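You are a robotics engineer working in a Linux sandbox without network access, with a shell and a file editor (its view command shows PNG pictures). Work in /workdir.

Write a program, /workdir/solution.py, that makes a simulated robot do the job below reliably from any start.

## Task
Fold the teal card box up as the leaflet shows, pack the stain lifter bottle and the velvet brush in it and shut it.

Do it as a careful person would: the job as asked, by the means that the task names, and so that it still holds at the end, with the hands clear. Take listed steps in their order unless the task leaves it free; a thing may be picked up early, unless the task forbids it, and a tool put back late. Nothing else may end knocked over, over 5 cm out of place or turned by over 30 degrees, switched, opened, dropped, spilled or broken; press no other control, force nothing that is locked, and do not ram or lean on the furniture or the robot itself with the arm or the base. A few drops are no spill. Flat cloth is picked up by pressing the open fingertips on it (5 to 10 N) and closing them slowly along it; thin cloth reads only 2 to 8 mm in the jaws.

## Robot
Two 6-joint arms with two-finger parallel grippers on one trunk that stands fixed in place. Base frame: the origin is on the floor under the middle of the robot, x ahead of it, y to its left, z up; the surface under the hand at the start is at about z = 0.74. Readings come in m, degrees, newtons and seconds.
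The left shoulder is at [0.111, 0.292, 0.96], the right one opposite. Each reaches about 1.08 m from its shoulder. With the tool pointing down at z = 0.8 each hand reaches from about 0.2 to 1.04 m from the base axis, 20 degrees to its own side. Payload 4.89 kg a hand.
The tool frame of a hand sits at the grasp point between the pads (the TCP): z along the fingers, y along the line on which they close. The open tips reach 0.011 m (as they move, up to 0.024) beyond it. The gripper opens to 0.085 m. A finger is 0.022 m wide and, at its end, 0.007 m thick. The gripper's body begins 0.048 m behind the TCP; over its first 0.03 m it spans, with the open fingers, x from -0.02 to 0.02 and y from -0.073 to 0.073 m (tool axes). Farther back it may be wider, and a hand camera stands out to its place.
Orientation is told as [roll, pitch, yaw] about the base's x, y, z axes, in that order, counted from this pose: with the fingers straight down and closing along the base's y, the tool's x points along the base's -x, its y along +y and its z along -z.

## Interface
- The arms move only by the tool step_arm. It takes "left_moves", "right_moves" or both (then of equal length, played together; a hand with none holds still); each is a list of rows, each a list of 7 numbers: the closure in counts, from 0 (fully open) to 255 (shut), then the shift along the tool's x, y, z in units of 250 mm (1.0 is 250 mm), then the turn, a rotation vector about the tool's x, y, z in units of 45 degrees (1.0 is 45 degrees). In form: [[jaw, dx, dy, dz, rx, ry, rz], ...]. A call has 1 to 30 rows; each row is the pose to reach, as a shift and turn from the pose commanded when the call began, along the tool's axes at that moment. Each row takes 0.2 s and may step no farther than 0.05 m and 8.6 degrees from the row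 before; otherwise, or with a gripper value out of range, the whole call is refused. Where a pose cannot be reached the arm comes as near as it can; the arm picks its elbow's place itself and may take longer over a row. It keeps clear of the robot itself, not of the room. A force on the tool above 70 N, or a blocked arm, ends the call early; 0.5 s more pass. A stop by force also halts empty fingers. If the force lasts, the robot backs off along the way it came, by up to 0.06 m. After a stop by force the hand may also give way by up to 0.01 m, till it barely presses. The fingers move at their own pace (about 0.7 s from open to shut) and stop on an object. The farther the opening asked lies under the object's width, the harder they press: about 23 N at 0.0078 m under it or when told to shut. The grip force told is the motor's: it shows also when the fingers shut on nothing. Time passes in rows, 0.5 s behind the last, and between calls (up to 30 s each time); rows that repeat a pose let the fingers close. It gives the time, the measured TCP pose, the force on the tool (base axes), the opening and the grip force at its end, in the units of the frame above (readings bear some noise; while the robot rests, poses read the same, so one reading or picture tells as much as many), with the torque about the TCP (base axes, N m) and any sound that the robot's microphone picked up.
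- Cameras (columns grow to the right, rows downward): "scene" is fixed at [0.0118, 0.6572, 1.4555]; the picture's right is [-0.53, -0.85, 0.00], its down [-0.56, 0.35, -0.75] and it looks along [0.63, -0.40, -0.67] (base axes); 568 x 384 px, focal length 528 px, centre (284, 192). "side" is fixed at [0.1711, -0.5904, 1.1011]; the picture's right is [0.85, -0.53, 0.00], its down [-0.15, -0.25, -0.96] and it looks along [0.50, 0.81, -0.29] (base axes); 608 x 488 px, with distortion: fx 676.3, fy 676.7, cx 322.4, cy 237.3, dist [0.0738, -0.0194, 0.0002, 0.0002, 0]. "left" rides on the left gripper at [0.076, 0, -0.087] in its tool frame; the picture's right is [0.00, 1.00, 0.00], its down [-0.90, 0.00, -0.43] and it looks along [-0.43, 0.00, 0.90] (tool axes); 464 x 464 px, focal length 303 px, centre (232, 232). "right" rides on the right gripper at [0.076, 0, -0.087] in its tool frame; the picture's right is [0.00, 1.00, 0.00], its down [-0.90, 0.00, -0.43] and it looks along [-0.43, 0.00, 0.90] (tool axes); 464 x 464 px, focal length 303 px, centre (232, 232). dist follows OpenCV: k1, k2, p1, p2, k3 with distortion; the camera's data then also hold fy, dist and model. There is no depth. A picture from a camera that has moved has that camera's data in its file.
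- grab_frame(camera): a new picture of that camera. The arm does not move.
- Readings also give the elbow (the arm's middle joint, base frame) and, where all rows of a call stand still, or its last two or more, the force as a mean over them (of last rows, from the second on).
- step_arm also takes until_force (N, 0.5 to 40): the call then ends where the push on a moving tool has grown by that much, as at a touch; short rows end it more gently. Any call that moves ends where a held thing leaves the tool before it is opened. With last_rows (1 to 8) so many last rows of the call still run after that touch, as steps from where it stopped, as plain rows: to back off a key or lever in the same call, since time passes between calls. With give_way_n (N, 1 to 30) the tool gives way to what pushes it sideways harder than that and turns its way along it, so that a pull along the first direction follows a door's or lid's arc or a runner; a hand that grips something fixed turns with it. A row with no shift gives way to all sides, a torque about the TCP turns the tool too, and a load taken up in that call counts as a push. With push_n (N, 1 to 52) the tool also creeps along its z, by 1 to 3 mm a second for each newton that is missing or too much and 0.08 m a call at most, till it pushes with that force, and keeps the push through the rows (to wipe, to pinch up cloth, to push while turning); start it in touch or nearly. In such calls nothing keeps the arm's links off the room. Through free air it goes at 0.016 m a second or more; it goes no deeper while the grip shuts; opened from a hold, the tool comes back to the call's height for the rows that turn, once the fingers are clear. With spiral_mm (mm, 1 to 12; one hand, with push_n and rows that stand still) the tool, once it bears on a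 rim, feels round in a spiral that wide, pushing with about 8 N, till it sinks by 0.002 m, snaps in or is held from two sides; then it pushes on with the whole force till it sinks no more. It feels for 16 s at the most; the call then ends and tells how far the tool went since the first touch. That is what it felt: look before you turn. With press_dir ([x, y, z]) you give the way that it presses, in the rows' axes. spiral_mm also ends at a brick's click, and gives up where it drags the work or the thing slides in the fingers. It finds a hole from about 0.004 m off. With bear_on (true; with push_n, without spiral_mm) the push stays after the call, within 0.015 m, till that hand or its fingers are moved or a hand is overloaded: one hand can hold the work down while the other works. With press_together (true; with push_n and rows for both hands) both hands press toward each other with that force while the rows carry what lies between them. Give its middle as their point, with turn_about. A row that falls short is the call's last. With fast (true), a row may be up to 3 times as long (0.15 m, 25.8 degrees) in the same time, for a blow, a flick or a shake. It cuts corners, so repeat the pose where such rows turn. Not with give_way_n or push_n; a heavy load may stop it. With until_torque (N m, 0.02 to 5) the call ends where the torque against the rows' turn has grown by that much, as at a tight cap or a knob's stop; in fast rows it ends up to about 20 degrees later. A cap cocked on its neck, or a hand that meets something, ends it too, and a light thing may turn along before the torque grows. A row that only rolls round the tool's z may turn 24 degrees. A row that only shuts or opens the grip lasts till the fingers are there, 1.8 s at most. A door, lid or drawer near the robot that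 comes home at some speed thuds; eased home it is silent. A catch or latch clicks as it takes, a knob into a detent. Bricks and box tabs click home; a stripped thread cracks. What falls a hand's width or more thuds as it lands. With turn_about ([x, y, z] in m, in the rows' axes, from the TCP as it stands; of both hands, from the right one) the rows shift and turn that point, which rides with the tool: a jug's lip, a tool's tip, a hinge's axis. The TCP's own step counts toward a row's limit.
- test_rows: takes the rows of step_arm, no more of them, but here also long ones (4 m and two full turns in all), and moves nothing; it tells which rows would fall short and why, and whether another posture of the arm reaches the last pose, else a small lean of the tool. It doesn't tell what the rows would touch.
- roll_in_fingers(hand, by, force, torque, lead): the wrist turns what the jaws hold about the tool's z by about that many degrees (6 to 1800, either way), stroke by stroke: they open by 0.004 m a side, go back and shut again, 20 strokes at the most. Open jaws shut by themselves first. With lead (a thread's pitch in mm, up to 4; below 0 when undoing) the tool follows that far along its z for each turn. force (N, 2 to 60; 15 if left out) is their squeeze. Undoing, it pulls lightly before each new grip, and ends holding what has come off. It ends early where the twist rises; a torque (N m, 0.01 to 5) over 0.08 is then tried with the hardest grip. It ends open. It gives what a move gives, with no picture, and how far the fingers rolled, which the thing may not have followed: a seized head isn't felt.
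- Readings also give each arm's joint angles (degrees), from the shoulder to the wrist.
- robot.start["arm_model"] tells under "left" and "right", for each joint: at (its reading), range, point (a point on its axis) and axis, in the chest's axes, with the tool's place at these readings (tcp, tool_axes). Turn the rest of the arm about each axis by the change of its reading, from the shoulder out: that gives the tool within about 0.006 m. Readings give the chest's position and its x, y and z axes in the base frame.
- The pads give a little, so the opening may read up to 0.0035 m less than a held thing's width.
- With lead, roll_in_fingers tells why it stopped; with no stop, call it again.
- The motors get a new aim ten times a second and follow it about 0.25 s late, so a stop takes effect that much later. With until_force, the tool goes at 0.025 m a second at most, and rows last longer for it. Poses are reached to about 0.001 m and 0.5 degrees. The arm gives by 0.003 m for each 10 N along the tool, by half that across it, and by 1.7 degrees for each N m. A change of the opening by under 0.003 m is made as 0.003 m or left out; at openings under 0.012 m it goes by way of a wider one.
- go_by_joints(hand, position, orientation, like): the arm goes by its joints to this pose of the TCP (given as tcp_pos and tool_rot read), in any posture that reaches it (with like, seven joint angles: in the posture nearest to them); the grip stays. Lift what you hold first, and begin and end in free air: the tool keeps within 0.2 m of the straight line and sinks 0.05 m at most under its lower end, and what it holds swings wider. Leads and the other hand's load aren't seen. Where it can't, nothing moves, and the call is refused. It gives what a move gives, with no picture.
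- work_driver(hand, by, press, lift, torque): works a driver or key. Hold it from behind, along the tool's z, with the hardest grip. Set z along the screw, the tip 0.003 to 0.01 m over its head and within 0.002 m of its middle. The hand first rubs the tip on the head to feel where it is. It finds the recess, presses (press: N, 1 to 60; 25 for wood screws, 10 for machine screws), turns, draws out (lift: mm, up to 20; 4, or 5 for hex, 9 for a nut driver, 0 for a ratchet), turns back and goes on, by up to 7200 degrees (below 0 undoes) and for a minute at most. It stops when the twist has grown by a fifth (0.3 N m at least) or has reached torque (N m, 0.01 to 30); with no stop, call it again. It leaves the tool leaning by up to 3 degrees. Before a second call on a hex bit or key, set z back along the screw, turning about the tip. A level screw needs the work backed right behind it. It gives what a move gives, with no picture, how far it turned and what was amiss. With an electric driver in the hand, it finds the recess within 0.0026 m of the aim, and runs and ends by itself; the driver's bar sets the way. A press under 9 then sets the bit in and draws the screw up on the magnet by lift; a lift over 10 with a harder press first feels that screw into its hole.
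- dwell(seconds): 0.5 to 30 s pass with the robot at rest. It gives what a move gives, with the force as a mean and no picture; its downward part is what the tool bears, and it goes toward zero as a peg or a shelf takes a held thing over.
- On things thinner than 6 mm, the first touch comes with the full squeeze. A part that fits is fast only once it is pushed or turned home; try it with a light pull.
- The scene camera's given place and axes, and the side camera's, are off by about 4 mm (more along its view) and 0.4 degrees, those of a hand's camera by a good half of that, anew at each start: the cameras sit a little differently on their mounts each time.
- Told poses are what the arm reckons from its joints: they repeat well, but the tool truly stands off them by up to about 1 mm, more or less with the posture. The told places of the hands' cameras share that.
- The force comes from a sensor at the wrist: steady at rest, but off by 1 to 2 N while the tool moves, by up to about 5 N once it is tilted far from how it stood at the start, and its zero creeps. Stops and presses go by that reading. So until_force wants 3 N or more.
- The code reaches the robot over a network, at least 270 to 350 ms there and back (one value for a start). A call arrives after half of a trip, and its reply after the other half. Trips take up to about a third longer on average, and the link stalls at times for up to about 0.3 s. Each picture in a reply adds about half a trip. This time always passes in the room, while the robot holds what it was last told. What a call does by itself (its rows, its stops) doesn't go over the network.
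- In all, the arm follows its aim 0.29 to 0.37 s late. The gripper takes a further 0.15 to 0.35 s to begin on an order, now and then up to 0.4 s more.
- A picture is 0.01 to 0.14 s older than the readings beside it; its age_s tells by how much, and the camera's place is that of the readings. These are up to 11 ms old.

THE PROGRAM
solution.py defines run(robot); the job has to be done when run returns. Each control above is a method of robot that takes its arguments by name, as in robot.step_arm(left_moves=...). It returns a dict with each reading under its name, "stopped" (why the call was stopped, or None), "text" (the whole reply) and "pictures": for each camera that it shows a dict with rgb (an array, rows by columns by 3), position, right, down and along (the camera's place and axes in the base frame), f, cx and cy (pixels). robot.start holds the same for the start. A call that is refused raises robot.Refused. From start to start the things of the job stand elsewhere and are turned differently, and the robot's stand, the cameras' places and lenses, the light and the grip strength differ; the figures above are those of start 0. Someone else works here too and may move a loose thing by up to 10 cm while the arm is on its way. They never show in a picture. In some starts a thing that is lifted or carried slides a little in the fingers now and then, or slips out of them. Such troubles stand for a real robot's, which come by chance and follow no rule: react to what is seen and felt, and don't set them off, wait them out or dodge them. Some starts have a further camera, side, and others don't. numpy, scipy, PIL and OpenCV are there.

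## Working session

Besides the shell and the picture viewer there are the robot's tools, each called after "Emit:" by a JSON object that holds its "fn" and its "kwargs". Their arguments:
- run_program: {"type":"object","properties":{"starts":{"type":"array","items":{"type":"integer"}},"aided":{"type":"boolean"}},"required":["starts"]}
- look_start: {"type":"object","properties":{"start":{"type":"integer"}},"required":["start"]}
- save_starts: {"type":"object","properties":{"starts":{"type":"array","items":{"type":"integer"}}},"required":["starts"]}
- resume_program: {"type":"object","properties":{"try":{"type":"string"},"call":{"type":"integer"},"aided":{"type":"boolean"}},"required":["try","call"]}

Start 0 reads:
time_s: 0.0
left_tcp_pos: [0.6035, 0.4898, 1.0151]
left_tool_rot: [0.0, 0.0, -0.1]
left_force: [0.0, 0.0, 0.0]
left_torque: [0.0, 0.0, 0.0]
left_finger_gap: 0.0853
left_gripper_force: 0.0
left_joint angles: [-21.5, 8.0, 0.0, 100.4, 108.4, 90.0, -21.6]
left_elbow: [0.1181, 0.435, 1.3809]
right_tcp_pos: [0.5517, -0.0968, 1.0732]
right_tool_rot: [0.0, 0.0, 0.0]
right_force: [0.0, 0.0, 0.0]
right_torque: [0.0, 0.0, 0.0]
right_finger_gap: 0.0853
right_gripper_force: 0.0
right_joint angles: [20.1, 11.6, 0.0, 87.3, 98.9, 90.0, 20.1]
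right_elbow: [0.138, -0.3839, 1.376]
chest position: [0.0001, -0.0, 0.96]
chest axes: [[1.0, 0.0, 0.0], [0.0, 1.0, 0.0], [0.0, 0.0, 1.0]]
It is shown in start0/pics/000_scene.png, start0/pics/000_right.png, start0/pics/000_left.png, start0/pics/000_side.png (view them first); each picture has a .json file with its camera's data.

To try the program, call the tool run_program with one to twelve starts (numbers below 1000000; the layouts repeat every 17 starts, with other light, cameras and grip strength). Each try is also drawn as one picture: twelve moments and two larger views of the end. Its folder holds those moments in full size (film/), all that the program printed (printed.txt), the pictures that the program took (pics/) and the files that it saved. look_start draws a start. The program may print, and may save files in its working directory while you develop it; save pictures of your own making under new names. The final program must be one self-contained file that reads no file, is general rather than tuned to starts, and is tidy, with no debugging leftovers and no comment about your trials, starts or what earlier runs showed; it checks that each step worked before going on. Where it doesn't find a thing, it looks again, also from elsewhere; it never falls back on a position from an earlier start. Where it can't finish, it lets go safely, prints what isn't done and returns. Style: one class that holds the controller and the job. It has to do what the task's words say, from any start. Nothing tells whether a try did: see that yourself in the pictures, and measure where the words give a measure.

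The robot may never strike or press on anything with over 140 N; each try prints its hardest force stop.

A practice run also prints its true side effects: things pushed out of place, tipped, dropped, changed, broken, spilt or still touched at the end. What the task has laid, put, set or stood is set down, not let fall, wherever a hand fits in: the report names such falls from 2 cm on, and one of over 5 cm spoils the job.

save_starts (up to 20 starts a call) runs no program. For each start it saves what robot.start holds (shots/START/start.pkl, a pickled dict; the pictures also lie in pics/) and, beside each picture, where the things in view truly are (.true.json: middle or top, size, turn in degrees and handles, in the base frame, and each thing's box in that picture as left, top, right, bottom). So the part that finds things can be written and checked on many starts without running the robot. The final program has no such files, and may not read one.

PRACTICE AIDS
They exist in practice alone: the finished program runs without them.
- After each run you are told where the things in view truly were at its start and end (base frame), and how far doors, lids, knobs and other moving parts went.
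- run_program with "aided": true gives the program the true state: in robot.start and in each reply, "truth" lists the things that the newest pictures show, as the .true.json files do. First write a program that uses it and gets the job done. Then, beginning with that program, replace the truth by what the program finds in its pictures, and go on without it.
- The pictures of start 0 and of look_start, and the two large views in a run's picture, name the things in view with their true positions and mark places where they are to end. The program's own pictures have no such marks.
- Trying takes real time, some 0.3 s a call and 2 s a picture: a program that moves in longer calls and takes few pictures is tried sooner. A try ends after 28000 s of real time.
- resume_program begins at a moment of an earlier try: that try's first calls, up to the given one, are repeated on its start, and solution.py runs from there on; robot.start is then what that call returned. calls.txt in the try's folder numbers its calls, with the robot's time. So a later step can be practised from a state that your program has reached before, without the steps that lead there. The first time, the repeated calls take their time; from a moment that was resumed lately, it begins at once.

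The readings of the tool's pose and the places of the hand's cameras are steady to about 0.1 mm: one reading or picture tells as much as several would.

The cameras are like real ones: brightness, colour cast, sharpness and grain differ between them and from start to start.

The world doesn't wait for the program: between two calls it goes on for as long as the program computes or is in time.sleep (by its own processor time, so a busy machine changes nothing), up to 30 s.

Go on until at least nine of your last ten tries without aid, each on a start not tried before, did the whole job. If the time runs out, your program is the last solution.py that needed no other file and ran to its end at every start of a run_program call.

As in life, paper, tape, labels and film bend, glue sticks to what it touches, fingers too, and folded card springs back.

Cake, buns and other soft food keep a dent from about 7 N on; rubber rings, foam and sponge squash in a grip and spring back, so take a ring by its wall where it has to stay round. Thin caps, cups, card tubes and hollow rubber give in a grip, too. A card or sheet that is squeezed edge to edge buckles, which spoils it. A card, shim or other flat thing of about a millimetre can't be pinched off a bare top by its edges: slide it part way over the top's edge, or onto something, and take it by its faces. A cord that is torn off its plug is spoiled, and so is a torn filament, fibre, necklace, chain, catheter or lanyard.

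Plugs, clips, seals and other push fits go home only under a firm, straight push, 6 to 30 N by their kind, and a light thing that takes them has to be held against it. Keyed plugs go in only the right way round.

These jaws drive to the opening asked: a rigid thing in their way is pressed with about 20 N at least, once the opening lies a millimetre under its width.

```bash
cd /workdir; ls -laR . | head -50; cat start0/pics/*.json; nproc; free -g; python3 -V; pip list 2>/dev/null
```

```text
.:
total 16
drwxr-xr-x  4 agent agent 4096 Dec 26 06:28 .
drwxr-xr-x 22 root  root  4096 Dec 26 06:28 ..
drwxr-xr-x  2 agent agent 4096 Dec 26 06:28 pics
drwxr-xr-x  3 agent agent 4096 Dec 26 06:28 start0

./pics:
total 8
drwxr-xr-x 2 agent agent 4096 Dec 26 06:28 .
drwxr-xr-x 4 agent agent 4096 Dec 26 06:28 ..

./start0:
total 12
drwxr-xr-x 3 agent agent 4096 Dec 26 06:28 .
drwxr-xr-x 4 agent agent 4096 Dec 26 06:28 ..
drwxr-xr-x 2 agent agent 4096 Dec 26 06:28 pics

./start0/pics:
total 1404
drwxr-xr-x 2 agent agent   4096 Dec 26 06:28 .
drwxr-xr-x 3 agent agent   4096 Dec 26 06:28 ..
-rw-r--r-- 1 agent agent    197 Jan  1  1970 000_left.json
-rw-r--r-- 1 agent agent 268682 Jan  1  1970 000_left.png
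-rw-r--r-- 1 agent agent    195 Jan  1  1970 000_right.json
-rw-r--r-- 1 agent agent 278666 Jan  1  1970 000_right.png
-rw-r--r-- 1 agent agent    197 Jan  1  1970 000_scene.json
-rw-r--r-- 1 agent agent 364843 Jan  1  1970 000_scene.png
-rw-r--r-- 1 agent agent    275 Jan  1  1970 000_side.json
-rw-r--r-- 1 agent agent 488029 Jan  1  1970 000_side.png
{"position": [0.5276, 0.4902, 1.1027], "right": [0.0012, 1.0, -0.0004], "down": [0.9027, -0.0009, 0.4301], "along": [0.4301, -0.0009, -0.9027], "f": 302.9, "cx": 232.0, "cy": 232.0, "age_s": 0.105}{"position": [0.4762, -0.0962, 1.1607], "right": [-0.001, 1.0, 0.0009], "down": [0.9032, 0.0004, 0.4291], "along": [0.4291, 0.0013, -0.9032], "f": 302.9, "cx": 232.0, "cy": 232.0, "age_s": 0.098}{"position": [0.0118, 0.6572, 1.4555], "right": [-0.529, -0.8486, 0.0], "down": [-0.5645, 0.3519, -0.7466], "along": [0.6336, -0.395, -0.6652], "f": 527.5, "cx": 284.0, "cy": 192.0, "age_s": 0.092}{"position": [0.1711, -0.5904, 1.1011], "right": [0.8496, -0.5275, 0.0], "down": [-0.154, -0.248, -0.9564], "along": [0.5045, 0.8126, -0.2919], "f": 676.3, "cx": 322.4, "cy": 237.3, "fy": 676.7, "dist": [0.0738, -0.0194, 0.0002, 0.0002, 0], "model": "radial", "age_s": 0.106}2
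               total        used        free      shared  buff/cache   available
Mem:               3           0           3           0           0           3
Swap:              0           0           0
Python 3.13.15
```

View /workdir/start0/pics/000_scene.png

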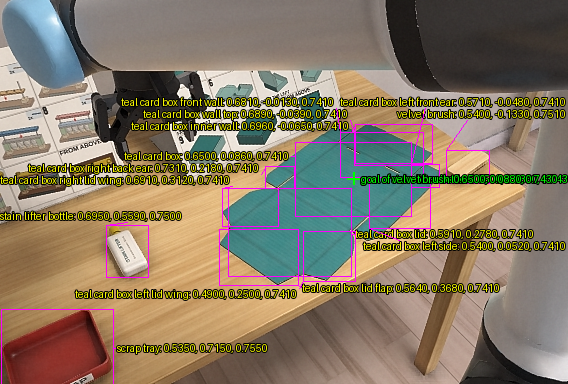

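View /workdir/start0/pics/000_right.png

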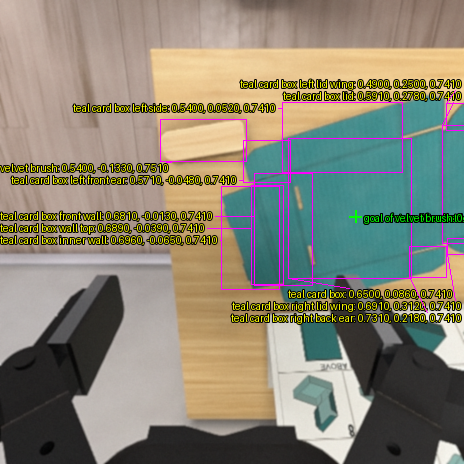

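View /workdir/start0/pics/000_left.png

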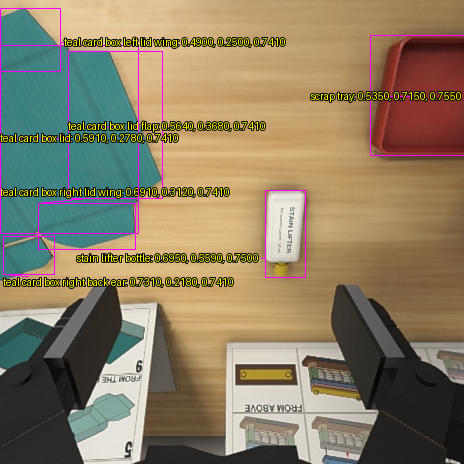

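View /workdir/start0/pics/000_side.png

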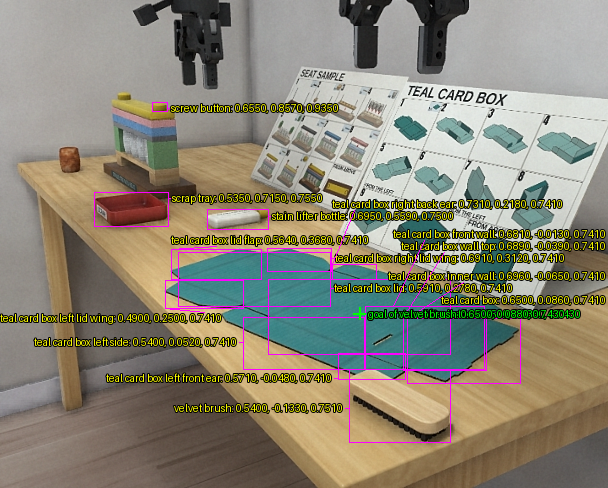

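Emit:
{"fn": "save_starts", "kwargs": {"starts": [0,1,2,3,4,5,6,7,8,9,10,11,12,13,14,15,16]}}

```text
shots/0: start.pkl, pics/000_scene.true.json, pics/000_right.true.json, pics/000_left.true.json, pics/000_side.true.json
shots/1: start.pkl, pics/000_scene.true.json, pics/000_right.true.json, pics/000_left.true.json, pics/000_side.true.json
shots/2: start.pkl, pics/000_scene.true.json, pics/000_right.true.json, pics/000_left.true.json, pics/000_side.true.json
shots/3: start.pkl, pics/000_scene.true.json, pics/000_right.true.json, pics/000_left.true.json, pics/000_side.true.json
shots/4: start.pkl, pics/000_scene.true.json, pics/000_right.true.json, pics/000_left.true.json, pics/000_side.true.json
shots/5: start.pkl, pics/000_scene.true.json, pics/000_right.true.json, pics/000_left.true.json, pics/000_side.true.json
shots/6: start.pkl, pics/000_scene.true.json, pics/000_right.true.json, pics/000_left.true.json, pics/000_side.true.json
shots/7: start.pkl, pics/000_scene.true.json, pics/000_right.true.json, pics/000_left.true.json, pics/000_side.true.json
shots/8: start.pkl, pics/000_scene.true.json, pics/000_right.true.json, pics/000_left.true.json, pics/000_side.true.json
shots/9: start.pkl, pics/000_scene.true.json, pics/000_right.true.json, pics/000_left.true.json, pics/000_side.true.json
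shots/10: start.pkl, pics/000_scene.true.json, pics/000_right.true.json, pics/000_left.true.json, pics/000_side.true.json
shots/11: start.pkl, pics/000_scene.true.json, pics/000_right.true.json, pics/000_left.true.json, pics/000_side.true.json
shots/12: start.pkl, pics/000_scene.true.json, pics/000_right.true.json, pics/000_left.true.json, pics/000_side.true.json
shots/13: start.pkl, pics/000_scene.true.json, pics/000_right.true.json, pics/000_left.true.json, pics/000_side.true.json
shots/14: start.pkl, pics/000_scene.true.json, pics/000_right.true.json, pics/000_left.true.json, pics/000_side.true.json
shots/15: start.pkl, pics/000_scene.true.json, pics/000_right.true.json, pics/000_left.true.json, pics/000_side.true.json
shots/16: start.pkl, pics/000_scene.true.json, pics/000_right.true.json, pics/000_left.true.json, pics/000_side.true.json
```

```bash
cd /workdir; ls -R shots/0 shots/1; cat shots/0/pics/000_scene.true.json; echo; cat shots/0/pics/000_side.true.json; python3 -c "
import pickle
s=pickle.load(open('shots/0/start.pkl','rb'))
for k,v in s.items():
    if k=='pictures':
        for c,p in v.items(): print(c,{a:(b if a!='rgb' else b.shape) for a,b in p.items()})
    else: print(k,':',v)
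"; python3 -c "
import pkgutil
print([m.name for m in pkgutil.iter_modules() if not m.name.startswith('_')])"; which gcc g++ cc
```

```text
shots/0:
pics
start.pkl

shots/0/pics:
000_left.json
000_left.png
000_left.true.json
000_right.json
000_right.png
000_right.true.json
000_scene.json
000_scene.png
000_scene.true.json
000_side.json
000_side.png
000_side.true.json

shots/1:
pics
start.pkl

shots/1/pics:
000_left.json
000_left.png
000_left.true.json
000_right.json
000_right.png
000_right.true.json
000_scene.json
000_scene.png
000_scene.true.json
000_side.json
000_side.png
000_side.true.json
{"time_s": 0.0, "things": [{"name": "teal card box", "centre": [0.65, 0.086, 0.741], "size": [0.183, 0.158, 0.003], "yaw": 17.0, "tilt": 0, "foot_top_z": [0.74, 0.743], "box": [295, 142, 411, 216]}, {"name": "stain lifter bottle", "centre": [0.695, 0.559, 0.75], "size": [0.117, 0.044, 0.021], "yaw": 1.0, "tilt": 0, "foot_top_z": [0.74, 0.761], "box": [106, 225, 148, 277]}, {"name": "teal card box inside", "top": [0.65, 0.088, 0.743], "size": [0.156, 0.121], "yaw": 17.0}, {"name": "velvet brush", "centre": [0.54, -0.133, 0.751], "size": [0.11, 0.038, 0.022], "yaw": -81.0, "tilt": 0, "foot_top_z": [0.74, 0.762], "box": [446, 150, 489, 183]}, {"name": "teal card box lid flap", "centre": [0.564, 0.368, 0.741], "handles": [[0.56, 0.38, 0.741]], "moves": "turns", "axis": [0.96, 0.29, 0.0], "pivot": [0.57, 0.349, 0.741], "now": 0.0, "shut_open": [90.0, 0.0], "box": [219, 229, 298, 285]}, {"name": "teal card box left front ear", "centre": [0.571, -0.048, 0.741], "handles": [[0.586, -0.067, 0.741]], "moves": "turns", "axis": [-0.96, -0.29, 0.0], "pivot": [0.561, -0.021, 0.741], "now": -0.0, "shut_open": [90.0, 0.0], "box": [411, 164, 439, 187]}, {"name": "teal card box right lid wing", "centre":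 [0.691, 0.312, 0.741], "handles": [[0.701, 0.327, 0.741]], "moves": "turns", "axis": [0.29, -0.96, 0.0], "pivot": [0.674, 0.304, 0.741], "now": 0.0, "shut_open": [90.0, 0.0], "box": [222, 188, 278, 226]}, {"name": "teal card box lid", "centre": [0.591, 0.278, 0.741], "moves": "turns", "axis": [0.96, 0.29, 0.0], "pivot": [0.613, 0.207, 0.741], "now": 0.0, "shut_open": [90.0, 0.0], "box": [228, 188, 351, 276]}, {"name": "scrap tray", "centre": [0.535, 0.715, 0.755], "size": [0.13, 0.11, 0.03], "yaw": -90.0, "tilt": 0, "foot_top_z": [0.74, 0.77], "box": [1, 309, 113, 384]}, {"name": "teal card box inner wall", "centre": [0.696, -0.065, 0.741], "handles": [[0.701, -0.08, 0.741]], "moves": "turns", "axis": [-0.96, -0.29, 0.0], "pivot": [0.689, -0.042, 0.741], "now": 0.0, "shut_open": [90.0, 0.0], "box": [355, 124, 432, 163]}, {"name": "teal card box wall top", "centre": [0.689, -0.039, 0.741], "moves": "turns", "axis": [-0.96, -0.29, 0.0], "pivot": [0.687, -0.036, 0.741], "now": -0.0, "shut_open": [90.0, 0.0], "box": [354, 132, 423, 165]}, {"name": "teal card box left side", "centre": [0.54, 0.052, 0.741], "moves": "turns", "axis": [-0.29, 0.96, 0.0], "pivot": [0.563, 0.059, 0.741], "now": 0.0, "shut_open": [90.0, 0.0], "box": [369, 177, 430, 228]}, {"name": "teal card box front wall", "centre": [0.681, -0.013, 0.741], "moves": "turns", "axis": [-0.96, -0.29, 0.0], "pivot": [0.673, 0.01, 0.741], "now": -0.0, "shut_open": [90.0, 0.0], "box": [340, 132, 423, 177]}, {"name": "screw button", "centre": [0.655, 0.857, 0.935], "size": [0.031, 0.031, 0.018], "yaw": -90.0, "tilt": 0, "foot_top_z": [0.926, 0.943]}, {"name": "teal card box left lid wing", "centre": [0.49, 0.25, 0.741], "handles": [[0.473, 0.257, 0.741]], "moves": "turns", "axis": [-0.29, 0.96, 0.0], "pivot": [0.508, 0.253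, 0.741], "now": 0.0, "shut_open": [90.0, 0.0], "box": [303, 231, 355, 281]}, {"name": "teal card box right back ear", "centre": [0.731, 0.218, 0.741], "handles": [[0.721, 0.236, 0.741]], "moves": "turns", "axis": [0.96, 0.29, 0.0], "pivot": [0.739, 0.192, 0.741], "now": 0.0, "shut_open": [90.0, 0.0], "box": [265, 166, 294, 188]}]}
{"time_s": 0.0, "things": [{"name": "teal card box", "centre": [0.65, 0.086, 0.741], "size": [0.183, 0.158, 0.003], "yaw": 17.0, "tilt": 0, "foot_top_z": [0.74, 0.743], "box": [268, 279, 450, 354]}, {"name": "stain lifter bottle", "centre": [0.695, 0.559, 0.75], "size": [0.117, 0.044, 0.021], "yaw": 1.0, "tilt": 0, "foot_top_z": [0.74, 0.761], "box": [207, 209, 268, 229]}, {"name": "teal card box inside", "top": [0.65, 0.088, 0.743], "size": [0.156, 0.121], "yaw": 17.0}, {"name": "velvet brush", "centre": [0.54, -0.133, 0.751], "size": [0.11, 0.038, 0.022], "yaw": -81.0, "tilt": 0, "foot_top_z": [0.74, 0.762], "box": [349, 369, 450, 442]}, {"name": "teal card box lid flap", "centre": [0.564, 0.368, 0.741], "handles": [[0.56, 0.38, 0.741]], "moves": "turns", "axis": [0.96, 0.29, 0.0], "pivot": [0.57, 0.349, 0.741], "now": 0.0, "shut_open": [90.0, 0.0], "box": [171, 249, 261, 279]}, {"name": "teal card box left front ear", "centre": [0.571, -0.048, 0.741], "handles": [[0.586, -0.067, 0.741]], "moves": "turns", "axis": [-0.96, -0.29, 0.0], "pivot": [0.561, -0.021, 0.741], "now": -0.0, "shut_open": [90.0, 0.0], "box": [338, 353, 405, 379]}, {"name": "teal card box right lid wing", "centre": [0.691, 0.312, 0.741], "handles": [[0.701, 0.327, 0.741]], "moves": "turns", "axis": [0.29, -0.96, 0.0], "pivot": [0.674, 0.304, 0.741], "now": 0.0, "shut_open": [90.0, 0.0], "box": [267, 248, 331, 271]}, {"name": "teal card box lid", "centre": [0.591, 0.278, 0.741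], "moves": "turns", "axis": [0.96, 0.29, 0.0], "pivot": [0.613, 0.207, 0.741], "now": 0.0, "shut_open": [90.0, 0.0], "box": [178, 252, 330, 306]}, {"name": "scrap tray", "centre": [0.535, 0.715, 0.755], "size": [0.13, 0.11, 0.03], "yaw": -90.0, "tilt": 0, "foot_top_z": [0.74, 0.77], "box": [94, 192, 168, 226]}, {"name": "teal card box inner wall", "centre": [0.696, -0.065, 0.741], "handles": [[0.701, -0.08, 0.741]], "moves": "turns", "axis": [-0.96, -0.29, 0.0], "pivot": [0.689, -0.042, 0.741], "now": 0.0, "shut_open": [90.0, 0.0], "box": [407, 318, 520, 383]}, {"name": "teal card box wall top", "centre": [0.689, -0.039, 0.741], "moves": "turns", "axis": [-0.96, -0.29, 0.0], "pivot": [0.687, -0.036, 0.741], "now": -0.0, "shut_open": [90.0, 0.0], "box": [403, 317, 486, 370]}, {"name": "teal card box left side", "centre": [0.54, 0.052, 0.741], "moves": "turns", "axis": [-0.29, 0.96, 0.0], "pivot": [0.563, 0.059, 0.741], "now": 0.0, "shut_open": [90.0, 0.0], "box": [243, 317, 364, 369]}, {"name": "teal card box front wall", "centre": [0.681, -0.013, 0.741], "moves": "turns", "axis": [-0.96, -0.29, 0.0], "pivot": [0.673, 0.01, 0.741], "now": -0.0, "shut_open": [90.0, 0.0], "box": [365, 306, 484, 369]}, {"name": "screw button", "centre": [0.655, 0.857, 0.935], "size": [0.031, 0.031, 0.018], "yaw": -90.0, "tilt": 0, "foot_top_z": [0.926, 0.943], "box": [152, 102, 167, 111]}, {"name": "teal card box left lid wing", "centre": [0.49, 0.25, 0.741], "handles": [[0.473, 0.257, 0.741]], "moves": "turns", "axis": [-0.29, 0.96, 0.0], "pivot": [0.508, 0.253, 0.741], "now": 0.0, "shut_open": [90.0, 0.0], "box": [165, 280, 243, 308]}, {"name": "teal card box right back ear", "centre": [0.731, 0.218, 0.741], "handles": [[0.721, 0.236, 0.741]], "moves": "turns", "axis": [0.96, 0.29, 0.0],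 "pivot": [0.739, 0.192, 0.741], "now": 0.0, "shut_open": [90.0, 0.0], "box": [332, 264, 376, 279]}]}stopped : None
text : time_s: 0.0
left_tcp_pos: [0.6035, 0.4898, 1.0151]
left_tool_rot: [0.0, 0.0, -0.1]
left_force: [0.0, 0.0, 0.0]
left_torque: [0.0, 0.0, 0.0]
left_finger_gap: 0.0853
left_gripper_force: 0.0
left_joint angles: [-21.5, 8.0, 0.0, 100.4, 108.4, 90.0, -21.6]
left_elbow: [0.1181, 0.435, 1.3809]
right_tcp_pos: [0.5517, -0.0968, 1.0732]
right_tool_rot: [0.0, 0.0, 0.0]
right_force: [0.0, 0.0, 0.0]
right_torque: [0.0, 0.0, 0.0]
right_finger_gap: 0.0853
right_gripper_force: 0.0
right_joint angles: [20.1, 11.6, 0.0, 87.3, 98.9, 90.0, 20.1]
right_elbow: [0.138, -0.3839, 1.376]
chest position: [0.0001, -0.0, 0.96]
chest axes: [[1.0, 0.0, 0.0], [0.0, 1.0, 0.0], [0.0, 0.0, 1.0]]
time_s : 0.0
left_tcp_pos : [0.6035, 0.4898, 1.0151]
left_tool_rot : [0.0, 0.0, -0.1]
left_force : [0.0, 0.0, 0.0]
left_torque : [0.0, 0.0, 0.0]
left_finger_gap : 0.0853
left_gripper_force : 0.0
left_joint angles : [-21.5, 8.0, 0.0, 100.4, 108.4, 90.0, -21.6]
left_elbow : [0.1181, 0.435, 1.3809]
right_tcp_pos : [0.5517, -0.0968, 1.0732]
right_tool_rot : [0.0, 0.0, 0.0]
right_force : [0.0, 0.0, 0.0]
right_torque : [0.0, 0.0, 0.0]
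right_finger_gap : 0.0853
right_gripper_force : 0.0
right_joint angles : [20.1, 11.6, 0.0, 87.3, 98.9, 90.0, 20.1]
right_elbow : [0.138, -0.3839, 1.376]
chest position : [0.0001, -0.0, 0.96]
chest axes : [[1.0, 0.0, 0.0], [0.0, 1.0, 0.0], [0.0, 0.0, 1.0]]
scene {'position': array([0.0118, 0.6572, 1.4555]), 'right': array([-0.529 , -0.8486,  0.    ]), 'down': array([-0.5645,  0.3519, -0.7466]), 'along': array([ 0.6336, -0.395 , -0.6652]), 'f': 527.5, 'cx': 284.0, 'cy': 192.0, 'age_s': 0.092, 'rgb': (384, 568, 3)}
right {'position': array([ 0.4762, -0.0962,  1.1607]), 'right': array([-1.e-03,  1.e+00,  9.e-04]), 'down': array([9.032e-01, 4.000e-04, 4.291e-01]), 'along': array([ 0.4291,  0.0013, -0.9032]), 'f': 302.9, 'cx': 232.0, 'cy': 232.0, 'age_s': 0.098, 'rgb': (464, 464, 3)}
left {'position': array([0.5276, 0.4902, 1.1027]), 'right': array([ 1.2e-03,  1.0e+00, -4.0e-04]), 'down': array([ 9.027e-01, -9.000e-04,  4.301e-01]), 'along': array([ 4.301e-01, -9.000e-04, -9.027e-01]), 'f': 302.9, 'cx': 232.0, 'cy': 232.0, 'age_s': 0.105, 'rgb': (464, 464, 3)}
side {'position': array([ 0.1711, -0.5904,  1.1011]), 'right': array([ 0.8496, -0.5275,  0.    ]), 'down': array([-0.154 , -0.248 , -0.9564]), 'along': array([ 0.5045,  0.8126, -0.2919]), 'f': 676.3, 'cx': 322.4, 'cy': 237.3, 'fy': 676.7, 'dist': array([ 0.0738, -0.0194,  0.0002,  0.0002,  0.    ]), 'model': 'radial', 'age_s': 0.106, 'rgb': (488, 608, 3)}
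arm_model : {'left': {'at': [-21.49, 8.01, 0.0, 100.39, 108.42, 89.96, -21.56], 'range': [[-170.0, 170.0], [-95.0, 112.0], [0.0, 0.0], [2.0, 164.0], [-66.0, 273.0], [-170.0, 170.0], [-175.0, 175.0]], 'point': [[0.06, 0.42, 0.0], [0.1106, 0.2916, 0.0], [0.1106, 0.2916, 0.0], [0.1177, 0.4352, 0.4209], [0.4638, 0.5714, 0.2971], [0.5103, 0.4533, 0.2971], [0.6034, 0.4898, 0.1971]], 'axis': [[0.0, 0.0, -1.0], [-0.3663, 0.9305, 0.0], [0.0, 0.0, 0.0], [-0.3663, 0.9305, 0.0], [0.3663, -0.9305, 0.0], [0.9305, 0.3663, 0.0004], [-0.0006, 0.0005, 1.0]], 'slides': [False, False, False, False, False, False, False], 'tcp': [0.6035, 0.4898, 0.0551], 'tool_axes': [[-1.0, 0.0013, -0.0006], [0.0013, 1.0, -0.0005], [0.0006, -0.0005, -1.0]]}, 'right': {'at': [20.14, 11.63, 0.0, 87.29, 98.94, 89.97, 20.1], 'range': [[-170.0, 170.0], [-95.0, 112.0], [0.0, 0.0], [2.0, 164.0], [-66.0, 273.0], [-170.0, 170.0], [-175.0, 175.0]], 'point': [[0.06, -0.42, 0.0], [0.0125, -0.2904, 0.0], [0.0125, -0.2904, 0.0], [0.1381, -0.3839, 0.4163], [0.5016, -0.2506, 0.3554], [0.4579, -0.1313, 0.3554], [0.5518, -0.0968, 0.2554]], 'axis': [[0.0, 0.0, 1.0], [-0.3443, 0.9388, 0.0], [0.0, 0.0, 0.0], [-0.3443, 0.9388, 0.0], [0.3443, -0.9388, 0.0], [-0.9388, -0.3443, -0.0001], [-0.0001, 0.0006, -1.0]], 'slides': [False, False, False, False, False, False, False], 'tcp': [0.5518, -0.0968, 0.1134], 'tool_axes': [[-1.0, -0.0008, 0.0001], [-0.0008, 1.0, 0.0006], [-0.0001, 0.0006, -1.0]]}}
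['cv2', 'robot_link', 'abc', 'antigravity', 'argparse', 'ast', 'asyncio', 'base64', 'bdb', 'bisect', 'bz2', 'cProfile', 'calendar', 'cmd', 'code', 'codecs', 'codeop', 'collections', 'colorsys', 'compileall', 'concurrent', 'configparser', 'contextlib', 'contextvars', 'copy', 'copyreg', 'csv', 'ctypes', 'curses', 'dataclasses', 'datetime', 'dbm', 'decimal', 'difflib', 'dis', 'doctest', 'email', 'encodings', 'ensurepip', 'enum', 'filecmp', 'fileinput', 'fnmatch', 'fractions', 'ftplib', 'functools', 'genericpath', 'getopt', 'getpass', 'gettext', 'glob', 'graphlib', 'gzip', 'hashlib', 'heapq', 'hmac', 'html', 'http', 'idlelib', 'imaplib', 'importlib', 'inspect', 'io', 'ipaddress', 'json', 'keyword', 'linecache', 'locale', 'logging', 'lzma', 'mailbox', 'mimetypes', 'modulefinder', 'multiprocessing', 'netrc', 'ntpath', 'nturl2path', 'numbers', 'opcode', 'operator', 'optparse', 'os', 'pathlib', 'pdb', 'pickle', 'pickletools', 'pkgutil', 'platform', 'plistlib', 'poplib', 'posixpath', 'pprint', 'profile', 'pstats', 'pty', 'py_compile', 'pyclbr', 'pydoc', 'pydoc_data', 'queue', 'quopri', 'random', 're', 'reprlib', 'rlcompleter', 'runpy', 'sched', 'secrets', 'selectors', 'shelve', 'shlex', 'shutil', 'signal', 'site', 'smtplib', 'socket', 'socketserver', 'sqlite3', 'sre_compile', 'sre_constants', 'sre_parse', 'ssl', 'stat', 'statistics', 'string', 'stringprep', 'struct', 'subprocess', 'symtable', 'sysconfig', 'tabnanny', 'tarfile', 'tempfile', 'test', 'textwrap', 'this', 'threading', 'timeit', 'tkinter', 'token', 'tokenize', 'tomllib', 'trace', 'traceback', 'tracemalloc', 'tty', 'turtle', 'turtledemo', 'types', 'typing', 'unittest', 'urllib', 'uuid', 'venv', 'warnings', 'wave', 'weakref', 'webbrowser', 'wsgiref', 'xml', 'xmlrpc', 'zipapp', 'zipfile', 'zipimport', 'zoneinfo', 'array',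 'binascii', 'cmath', 'fcntl', 'grp', 'math', 'mmap', 'pyexpat', 'readline', 'resource', 'select', 'syslog', 'termios', 'unicodedata', 'xxlimited', 'xxlimited_35', 'xxsubtype', 'zlib', 'OpenGL', 'PIL', 'absl', 'etils', 'fsspec', 'glfw', 'importlib_resources', 'mujoco', 'numpy', 'scipy', 'typing_extensions', 'zipp']which: no gcc in (/usr/local/sbin:/usr/local/bin:/usr/sbin:/usr/bin:/sbin:/bin)
which: no g++ in (/usr/local/sbin:/usr/local/bin:/usr/sbin:/usr/bin:/sbin:/bin)
which: no cc in (/usr/local/sbin:/usr/local/bin:/usr/sbin:/usr/bin:/sbin:/bin)
```

```bash
cd /workdir; mkdir -p dev; cat > dev/mont.py <<'E'
import pickle, numpy as np, cv2, json
for cam in ['scene','left','right','side']:
    ims=[]
    for i in range(17):
        s=pickle.load(open(f'shots/{i}/start.pkl','rb'))
        if cam in s['pictures']:
            im=s['pictures'][cam]['rgb'][:,:,::-1].copy()
            print(i,cam,im.shape,s['pictures'][cam]['f'],s['pictures'][cam]['position'],s['pictures'][cam].get('dist'))
            im=cv2.resize(im,(400,int(400*im.shape[0]/im.shape[1])))
            c=np.zeros((400 if cam in('left','right') else 320,400,3),np.uint8); h=min(c.shape[0],im.shape[0]); c[:h]=im[:h]
            cv2.putText(c,str(i),(5,25),0,1,(0,0,255),2)
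            ims.append(c)
    while len(ims)%5: ims.append(ims[0]*0)
    cv2.imwrite(f'dev/m_{cam}.png',np.vstack([np.hstack(ims[k:k+5]) for k in range(0,len(ims),5)]))
for i in range(17):
    T={}
    import glob
    for f in glob.glob(f'shots/{i}/pics/*.true.json'):
        for t in json.load(open(f))['things']: T[t['name']]=t
    s=pickle.load(open(f'shots/{i}/start.pkl','rb'))
    print(i,s['left_tcp_pos'],s['right_tcp_pos'],s['chest position'])
    for n,t in T.items():
        if 'moves' not in t: print('   ',n,t.get('centre',t.get('top')),t.get('size'),t.get('yaw'))
E
python3 dev/mont.py
```

```text
0 scene (384, 568, 3) 527.5 [0.0118 0.6572 1.4555] None
1 scene (384, 568, 3) 482.6 [0.204  0.8519 1.6243] None
2 scene (384, 568, 3) 370.6 [0.5813 1.0392 1.5496] None
3 scene (384, 568, 3) 442.2 [0.4358 0.7266 1.6388] None
4 scene (384, 568, 3) 485.4 [1.0143 0.6933 1.5237] None
5 scene (384, 568, 3) 471.6 [ 0.1147 -0.049   1.6056] None
6 scene (384, 568, 3) 449.6 [0.5805 1.0269 1.483 ] None
7 scene (384, 568, 3) 527.5 [0.2481 1.2491 1.7464] None
8 scene (384, 568, 3) 479.8 [0.231  0.8803 1.5999] None
9 scene (384, 568, 3) 399.6 [ 0.7667 -0.3147  1.5503] None
10 scene (384, 568, 3) 527.5 [ 0.3018 -0.6629  2.2464] None
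11 scene (384, 568, 3) 443.2 [0.3047 0.8974 1.4464] None
12 scene (384, 568, 3) 351.3 [0.5576 0.8546 1.7763] None
13 scene (384, 568, 3) 380.3 [0.6324 1.0278 1.5319] None
14 scene (384, 568, 3) 527.5 [0.0577 1.2152 1.6442] None
15 scene (384, 568, 3) 527.5 [0.3442 1.2173 1.7692] None
16 scene (384, 568, 3) 527.5 [ 0.1802 -0.5053  1.6782] None
0 left (464, 464, 3) 302.9 [0.5276 0.4902 1.1027] None
1 left (464, 464, 3) 302.9 [0.2434 0.7112 1.075 ] None
2 left (464, 464, 3) 302.9 [0.2999 0.5182 1.1162] None
3 left (464, 464, 3) 302.9 [0.3567 0.4413 1.1218] None
4 left (464, 464, 3) 302.9 [0.3593 0.492  1.0918] None
5 left (464, 464, 3) 302.9 [0.3906 0.4875 1.0896] None
6 left (464, 464, 3) 302.9 [0.3844 0.5962 1.0694] None
7 left (464, 464, 3) 302.9 [0.2846 0.4834 1.109 ] None
8 left (464, 464, 3) 302.9 [0.2265 0.7345 1.0789] None
9 left (464, 464, 3) 302.9 [0.3542 0.5982 1.0711] None
10 left (464, 464, 3) 302.9 [0.4254 0.5598 1.0819] None
11 left (464, 464, 3) 302.9 [0.4325 0.46   1.1495] None
12 left (464, 464, 3) 302.9 [0.3572 0.6367 1.1377] None
13 left (464, 464, 3) 302.9 [0.3489 0.6117 1.0956] None
14 left (464, 464, 3) 302.9 [0.3159 0.4602 1.1168] None
15 left (464, 464, 3) 302.9 [0.3145 0.5232 1.1319] None
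16 left (464, 464, 3) 302.9 [0.3083 0.5571 1.1253] None
0 right (464, 464, 3) 302.9 [ 0.4762 -0.0962  1.1607] None
1 right (464, 464, 3) 302.9 [ 0.5649 -0.0887  1.0986] None
2 right (464, 464, 3) 302.9 [0.4838 0.0213 1.0988] None
3 right (464, 464, 3) 302.9 [0.4856 0.015  1.1483] None
4 right (464, 464, 3) 302.9 [ 0.4839 -0.0412  1.1681] None
5 right (464, 464, 3) 302.9 [0.4844 0.0319 1.0768] None
6 right (464, 464, 3) 302.9 [0.4844 0.0084 1.1117] None
7 right (464, 464, 3) 302.9 [0.4841 0.0056 1.1153] None
8 right (464, 464, 3) 302.9 [0.4845 0.009  1.1599] None
9 right (464, 464, 3) 302.9 [0.3896 0.093  1.0882] None
10 right (464, 464, 3) 302.9 [0.3912 0.0846 1.1071] None
11 right (464, 464, 3) 302.9 [ 0.4849 -0.0263  1.138 ] None
12 right (464, 464, 3) 302.9 [ 0.3726 -0.4296  1.1009] None
13 right (464, 464, 3) 302.9 [0.4786 0.0854 1.0854] None
14 right (464, 464, 3) 302.9 [ 0.4827 -0.0312  1.1387] None
15 right (464, 464, 3) 302.9 [0.3987 0.0316 1.0898] None
16 right (464, 464, 3) 302.9 [ 0.366  -0.4322  1.1504] None
0 side (488, 608, 3) 676.3 [ 0.1711 -0.5904  1.1011] [ 0.0738 -0.0194  0.0002  0.0002  0.    ]
1 side (488, 608, 3) 676.3 [-0.1319  0.9314  1.1167] [ 0.0738 -0.0194  0.0002  0.0002  0.    ]
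2 side (488, 608, 3) 676.3 [ 0.3022 -0.4212  1.1969] [ 0.0738 -0.0194  0.0002  0.0002  0.    ]
3 side (488, 608, 3) 666.2 [ 0.1249 -0.4319  1.2216] [ 0.0738 -0.0194  0.0002  0.0002  0.    ]
4 side (488, 608, 3) 676.3 [0.1424 0.9742 1.0824] [ 0.0738 -0.0194  0.0002  0.0002  0.    ]
5 side (488, 608, 3) 674.2 [0.1907 1.0488 1.0852] [ 0.0738 -0.0194  0.0002  0.0002  0.    ]
6 side (488, 608, 3) 638.5 [ 0.2773 -0.4555  1.1041] [ 0.0738 -0.0194  0.0002  0.0002  0.    ]
7 side (488, 608, 3) 624.0 [0.553  1.2336 1.2065] [ 0.0738 -0.0194  0.0002  0.0002  0.    ]
8 side (488, 608, 3) 676.3 [0.3732 1.2378 1.0668] [ 0.0738 -0.0194  0.0002  0.0002  0.    ]
9 side (488, 608, 3) 676.3 [ 0.3865 -0.8396  1.4047] [ 0.0738 -0.0194  0.0002  0.0002  0.    ]
10 side (488, 608, 3) 676.3 [ 0.1311 -0.8272  1.1607] [ 0.0738 -0.0194  0.0002  0.0002  0.    ]
11 side (488, 608, 3) 676.3 [ 0.2282 -0.8575  1.1589] [ 0.0738 -0.0194  0.0002  0.0002  0.    ]
12 side (488, 608, 3) 555.2 [0.8582 1.1805 1.3228] [ 0.0738 -0.0194  0.0002  0.0002  0.    ]
13 side (488, 608, 3) 594.4 [ 0.4704 -0.4946  1.1106] [ 0.0738 -0.0194  0.0002  0.0002  0.    ]
14 side (488, 608, 3) 596.1 [ 0.3247 -0.6088  1.142 ] [ 0.0738 -0.0194  0.0002  0.0002  0.    ]
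15 side (488, 608, 3) 676.3 [0.2204 1.1463 1.0498] [ 0.0738 -0.0194  0.0002  0.0002  0.    ]
16 side (488, 608, 3) 668.1 [0.2448 1.1877 1.0991] [ 0.0738 -0.0194  0.0002  0.0002  0.    ]
0 [0.6035, 0.4898, 1.0151] [0.5517, -0.0968, 1.0732] [0.0001, -0.0, 0.96]
    teal card box [0.65, 0.086, 0.741] [0.183, 0.158, 0.003] 17.0
    stain lifter bottle [0.695, 0.559, 0.75] [0.117, 0.044, 0.021] 1.0
    teal card box inside [0.65, 0.088, 0.743] [0.156, 0.121] 17.0
    velvet brush [0.54, -0.133, 0.751] [0.11, 0.038, 0.022] -81.0
    scrap tray [0.535, 0.715, 0.755] [0.13, 0.11, 0.03] -90.0
    screw button [0.655, 0.857, 0.935] [0.031, 0.031, 0.018] -90.0
1 [0.3191, 0.7118, 0.9873] [0.6407, -0.0875, 1.0111] [-0.0001, -0.0001, 0.96]
    teal card box [0.718, 0.077, 0.741] [0.183, 0.158, 0.003] 15.0
    stain lifter bottle [0.716, 0.642, 0.75] [0.117, 0.044, 0.021] -169.0
    teal card box inside [0.718, 0.078, 0.743] [0.156, 0.121] 15.0
    velvet brush [0.512, 0.099, 0.751] [0.11, 0.038, 0.022] -62.0
    scrap tray [0.535, 0.715, 0.755] [0.13, 0.11, 0.03] -90.0
    edge foam block [0.655, 0.857, 0.832] [0.038, 0.055, 0.06] -90.0
    spring [0.655, 0.904, 0.832] [0.05, 0.05, 0.06] -90.0
2 [0.3765, 0.518, 1.0288] [0.5605, 0.0216, 1.0117] [0.0002, -0.0, 0.9601]
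    teal card box [0.725, 0.383, 0.741] [0.183, 0.158, 0.003] 151.0
    stain lifter bottle [0.653, 0.707, 0.75] [0.117, 0.044, 0.021] -44.0
    teal card box inside [0.724, 0.382, 0.743] [0.156, 0.121] 151.0
    velvet brush [0.716, 0.023, 0.751] [0.11, 0.038, 0.022] 168.0
3 [0.4321, 0.4411, 1.0344] [0.5609, 0.0149, 1.061] [-0.0, 0.0001, 0.96]
    teal card box [0.679, 0.272, 0.741] [0.183, 0.158, 0.003] -158.0
    stain lifter bottle [0.78, 0.526, 0.75] [0.117, 0.044, 0.021] -53.0
    teal card box inside [0.679, 0.27, 0.743] [0.156, 0.121] -158.0
    velvet brush [0.554, -0.04, 0.751] [0.11, 0.038, 0.022] -93.0
    scrap tray [0.535, 0.765, 0.755] [0.13, 0.11, 0.03] -90.0
4 [0.4347, 0.4915, 1.0045] [0.5592, -0.0421, 1.0805] [0.0001, 0.0, 0.9601]
    teal card box [0.632, 0.276, 0.741] [0.183, 0.158, 0.003] -175.0
    stain lifter bottle [0.557, 0.537, 0.75] [0.117, 0.044, 0.021] 8.0
    teal card box inside [0.632, 0.274, 0.743] [0.156, 0.121] -175.0
    velvet brush [0.729, -0.105, 0.751] [0.11, 0.038, 0.022] 94.0
    scrap tray [0.535, 0.715, 0.755] [0.13, 0.11, 0.03] -90.0
5 [0.4657, 0.4874, 1.0016] [0.5597, 0.0329, 0.9897] [-0.0001, 0.0, 0.9599]
    teal card box [0.593, 0.325, 0.741] [0.183, 0.158, 0.003] 170.0
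    stain lifter bottle [0.621, 0.587, 0.75] [0.117, 0.044, 0.021] 18.0
    teal card box inside [0.593, 0.324, 0.743] [0.156, 0.121] 170.0
    velvet brush [0.583, -0.055, 0.751] [0.11, 0.038, 0.022] -119.0
6 [0.4605, 0.596, 0.9821] [0.561, 0.0082, 1.0244] [0.0001, -0.0002, 0.9599]
    teal card box [0.657, 0.354, 0.741] [0.183, 0.158, 0.003] -166.0
    stain lifter bottle [0.705, 0.69, 0.75] [0.117, 0.044, 0.021] -150.0
    teal card box inside [0.658, 0.352, 0.743] [0.156, 0.121] -166.0
    velvet brush [0.555, 0.006, 0.751] [0.11, 0.038, 0.022] 106.0
    scrap tray [0.585, 0.865, 0.755] [0.13, 0.11, 0.03] -90.0
7 [0.3606, 0.4837, 1.0215] [0.5607, 0.0063, 1.0282] [-0.0001, 0.0002, 0.9601]
    teal card box [0.617, 0.4, 0.741] [0.183, 0.158, 0.003] -170.0
    stain lifter bottle [0.718, 0.719, 0.75] [0.117, 0.044, 0.021] -94.0
    teal card box inside [0.618, 0.399, 0.743] [0.156, 0.121] -170.0
    velvet brush [0.732, -0.019, 0.751] [0.11, 0.038, 0.022] -27.0
8 [0.3023, 0.7342, 0.9916] [0.5604, 0.008, 1.0726] [0.0, -0.0, 0.9601]
    teal card box [0.681, 0.307, 0.741] [0.183, 0.158, 0.003] 166.0
    stain lifter bottle [0.742, 0.64, 0.75] [0.117, 0.044, 0.021] -33.0
    teal card box inside [0.681, 0.306, 0.743] [0.156, 0.121] 166.0
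    velvet brush [0.7, -0.052, 0.751] [0.11, 0.038, 0.022] 4.0
    scrap tray [0.585, 0.815, 0.755] [0.13, 0.11, 0.03] -90.0
9 [0.43, 0.5979, 0.9836] [0.4652, 0.0915, 1.0006] [-0.0001, -0.0, 0.9601]
    teal card box [0.634, 0.361, 0.741] [0.183, 0.158, 0.003] 172.0
    stain lifter bottle [0.601, 0.624, 0.75] [0.117, 0.044, 0.021] -142.0
    teal card box inside [0.634, 0.359, 0.743] [0.156, 0.121] 172.0
    velvet brush [0.552, -0.036, 0.751] [0.11, 0.038, 0.022] 10.0
    scrap tray [0.535, 0.765, 0.755] [0.13, 0.11, 0.03] -90.0
10 [0.5011, 0.56, 0.9948] [0.4666, 0.0856, 1.0199] [0.0, 0.0, 0.9602]
    teal card box [0.723, 0.389, 0.741] [0.183, 0.158, 0.003] -177.0
    stain lifter bottle [0.728, 0.717, 0.75] [0.117, 0.044, 0.021] -115.0
    teal card box inside [0.723, 0.387, 0.743] [0.156, 0.121] -177.0
    velvet brush [0.569, -0.005, 0.751] [0.11, 0.038, 0.022] 149.0
    scrap tray [0.585, 0.815, 0.755] [0.13, 0.11, 0.03] -90.0
11 [0.5077, 0.4598, 1.0617] [0.5602, -0.0256, 1.0508] [0.0001, -0.0, 0.9599]
    teal card box [0.722, 0.258, 0.741] [0.183, 0.158, 0.003] 10.0
    stain lifter bottle [0.608, 0.609, 0.75] [0.117, 0.044, 0.021] -7.0
    teal card box inside [0.722, 0.259, 0.743] [0.156, 0.121] 10.0
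    velvet brush [0.738, -0.035, 0.751] [0.11, 0.038, 0.022] 38.0
    scrap tray [0.535, 0.765, 0.755] [0.13, 0.11, 0.03] -90.0
12 [0.4325, 0.6368, 1.0502] [0.4472, -0.4296, 1.0133] [-0.0001, -0.0, 0.9598]
    teal card box [0.626, 0.386, 0.741] [0.183, 0.158, 0.003] -174.0
    stain lifter bottle [0.75, 0.716, 0.75] [0.117, 0.044, 0.021] 28.0
    teal card box inside [0.626, 0.384, 0.743] [0.156, 0.121] -174.0
    velvet brush [0.732, -0.018, 0.751] [0.11, 0.038, 0.022] -162.0
    scrap tray [0.585, 0.815, 0.755] [0.13, 0.11, 0.03] -90.0
    screw button [0.705, 0.957, 0.935] [0.031, 0.031, 0.018] -90.0
13 [0.4248, 0.6112, 1.0081] [0.5544, 0.0845, 0.9982] [-0.0, 0.0001, 0.96]
    teal card box [0.598, 0.384, 0.741] [0.183, 0.158, 0.003] 144.0
    stain lifter bottle [0.796, 0.701, 0.75] [0.117, 0.044, 0.021] 66.0
    teal card box inside [0.597, 0.383, 0.743] [0.156, 0.121] 144.0
    velvet brush [0.593, 0.033, 0.751] [0.11, 0.038, 0.022] 146.0
    scrap tray [0.535, 0.815, 0.755] [0.13, 0.11, 0.03] -90.0
14 [0.3921, 0.4604, 1.0296] [0.5595, -0.031, 1.0514] [0.0, -0.0, 0.96]
    teal card box [0.639, 0.345, 0.741] [0.183, 0.158, 0.003] 167.0
    stain lifter bottle [0.569, 0.613, 0.75] [0.117, 0.044, 0.021] 117.0
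    teal card box inside [0.639, 0.343, 0.743] [0.156, 0.121] 167.0
    velvet brush [0.81, -0.065, 0.751] [0.11, 0.038, 0.022] -104.0
15 [0.3898, 0.5236, 1.0441] [0.4734, 0.0322, 1.0023] [-0.0001, 0.0002, 0.9599]
    teal card box [0.616, 0.449, 0.741] [0.183, 0.158, 0.003] -175.0
    stain lifter bottle [0.561, 0.667, 0.75] [0.117, 0.044, 0.021] 178.0
    teal card box inside [0.617, 0.448, 0.743] [0.156, 0.121] -175.0
    velvet brush [0.709, 0.02, 0.751] [0.11, 0.038, 0.022] 65.0
    scrap tray [0.535, 0.815, 0.755] [0.13, 0.11, 0.03] -90.0
16 [0.3836, 0.5571, 1.0379] [0.4424, -0.4327, 1.0635] [-0.0001, 0.0, 0.9599]
    teal card box [0.671, 0.406, 0.741] [0.183, 0.158, 0.003] 155.0
    stain lifter bottle [0.573, 0.697, 0.75] [0.117, 0.044, 0.021] -74.0
    teal card box inside [0.67, 0.404, 0.743] [0.156, 0.121] 155.0
    velvet brush [0.774, 0.057, 0.751] [0.11, 0.038, 0.022] -162.0
```

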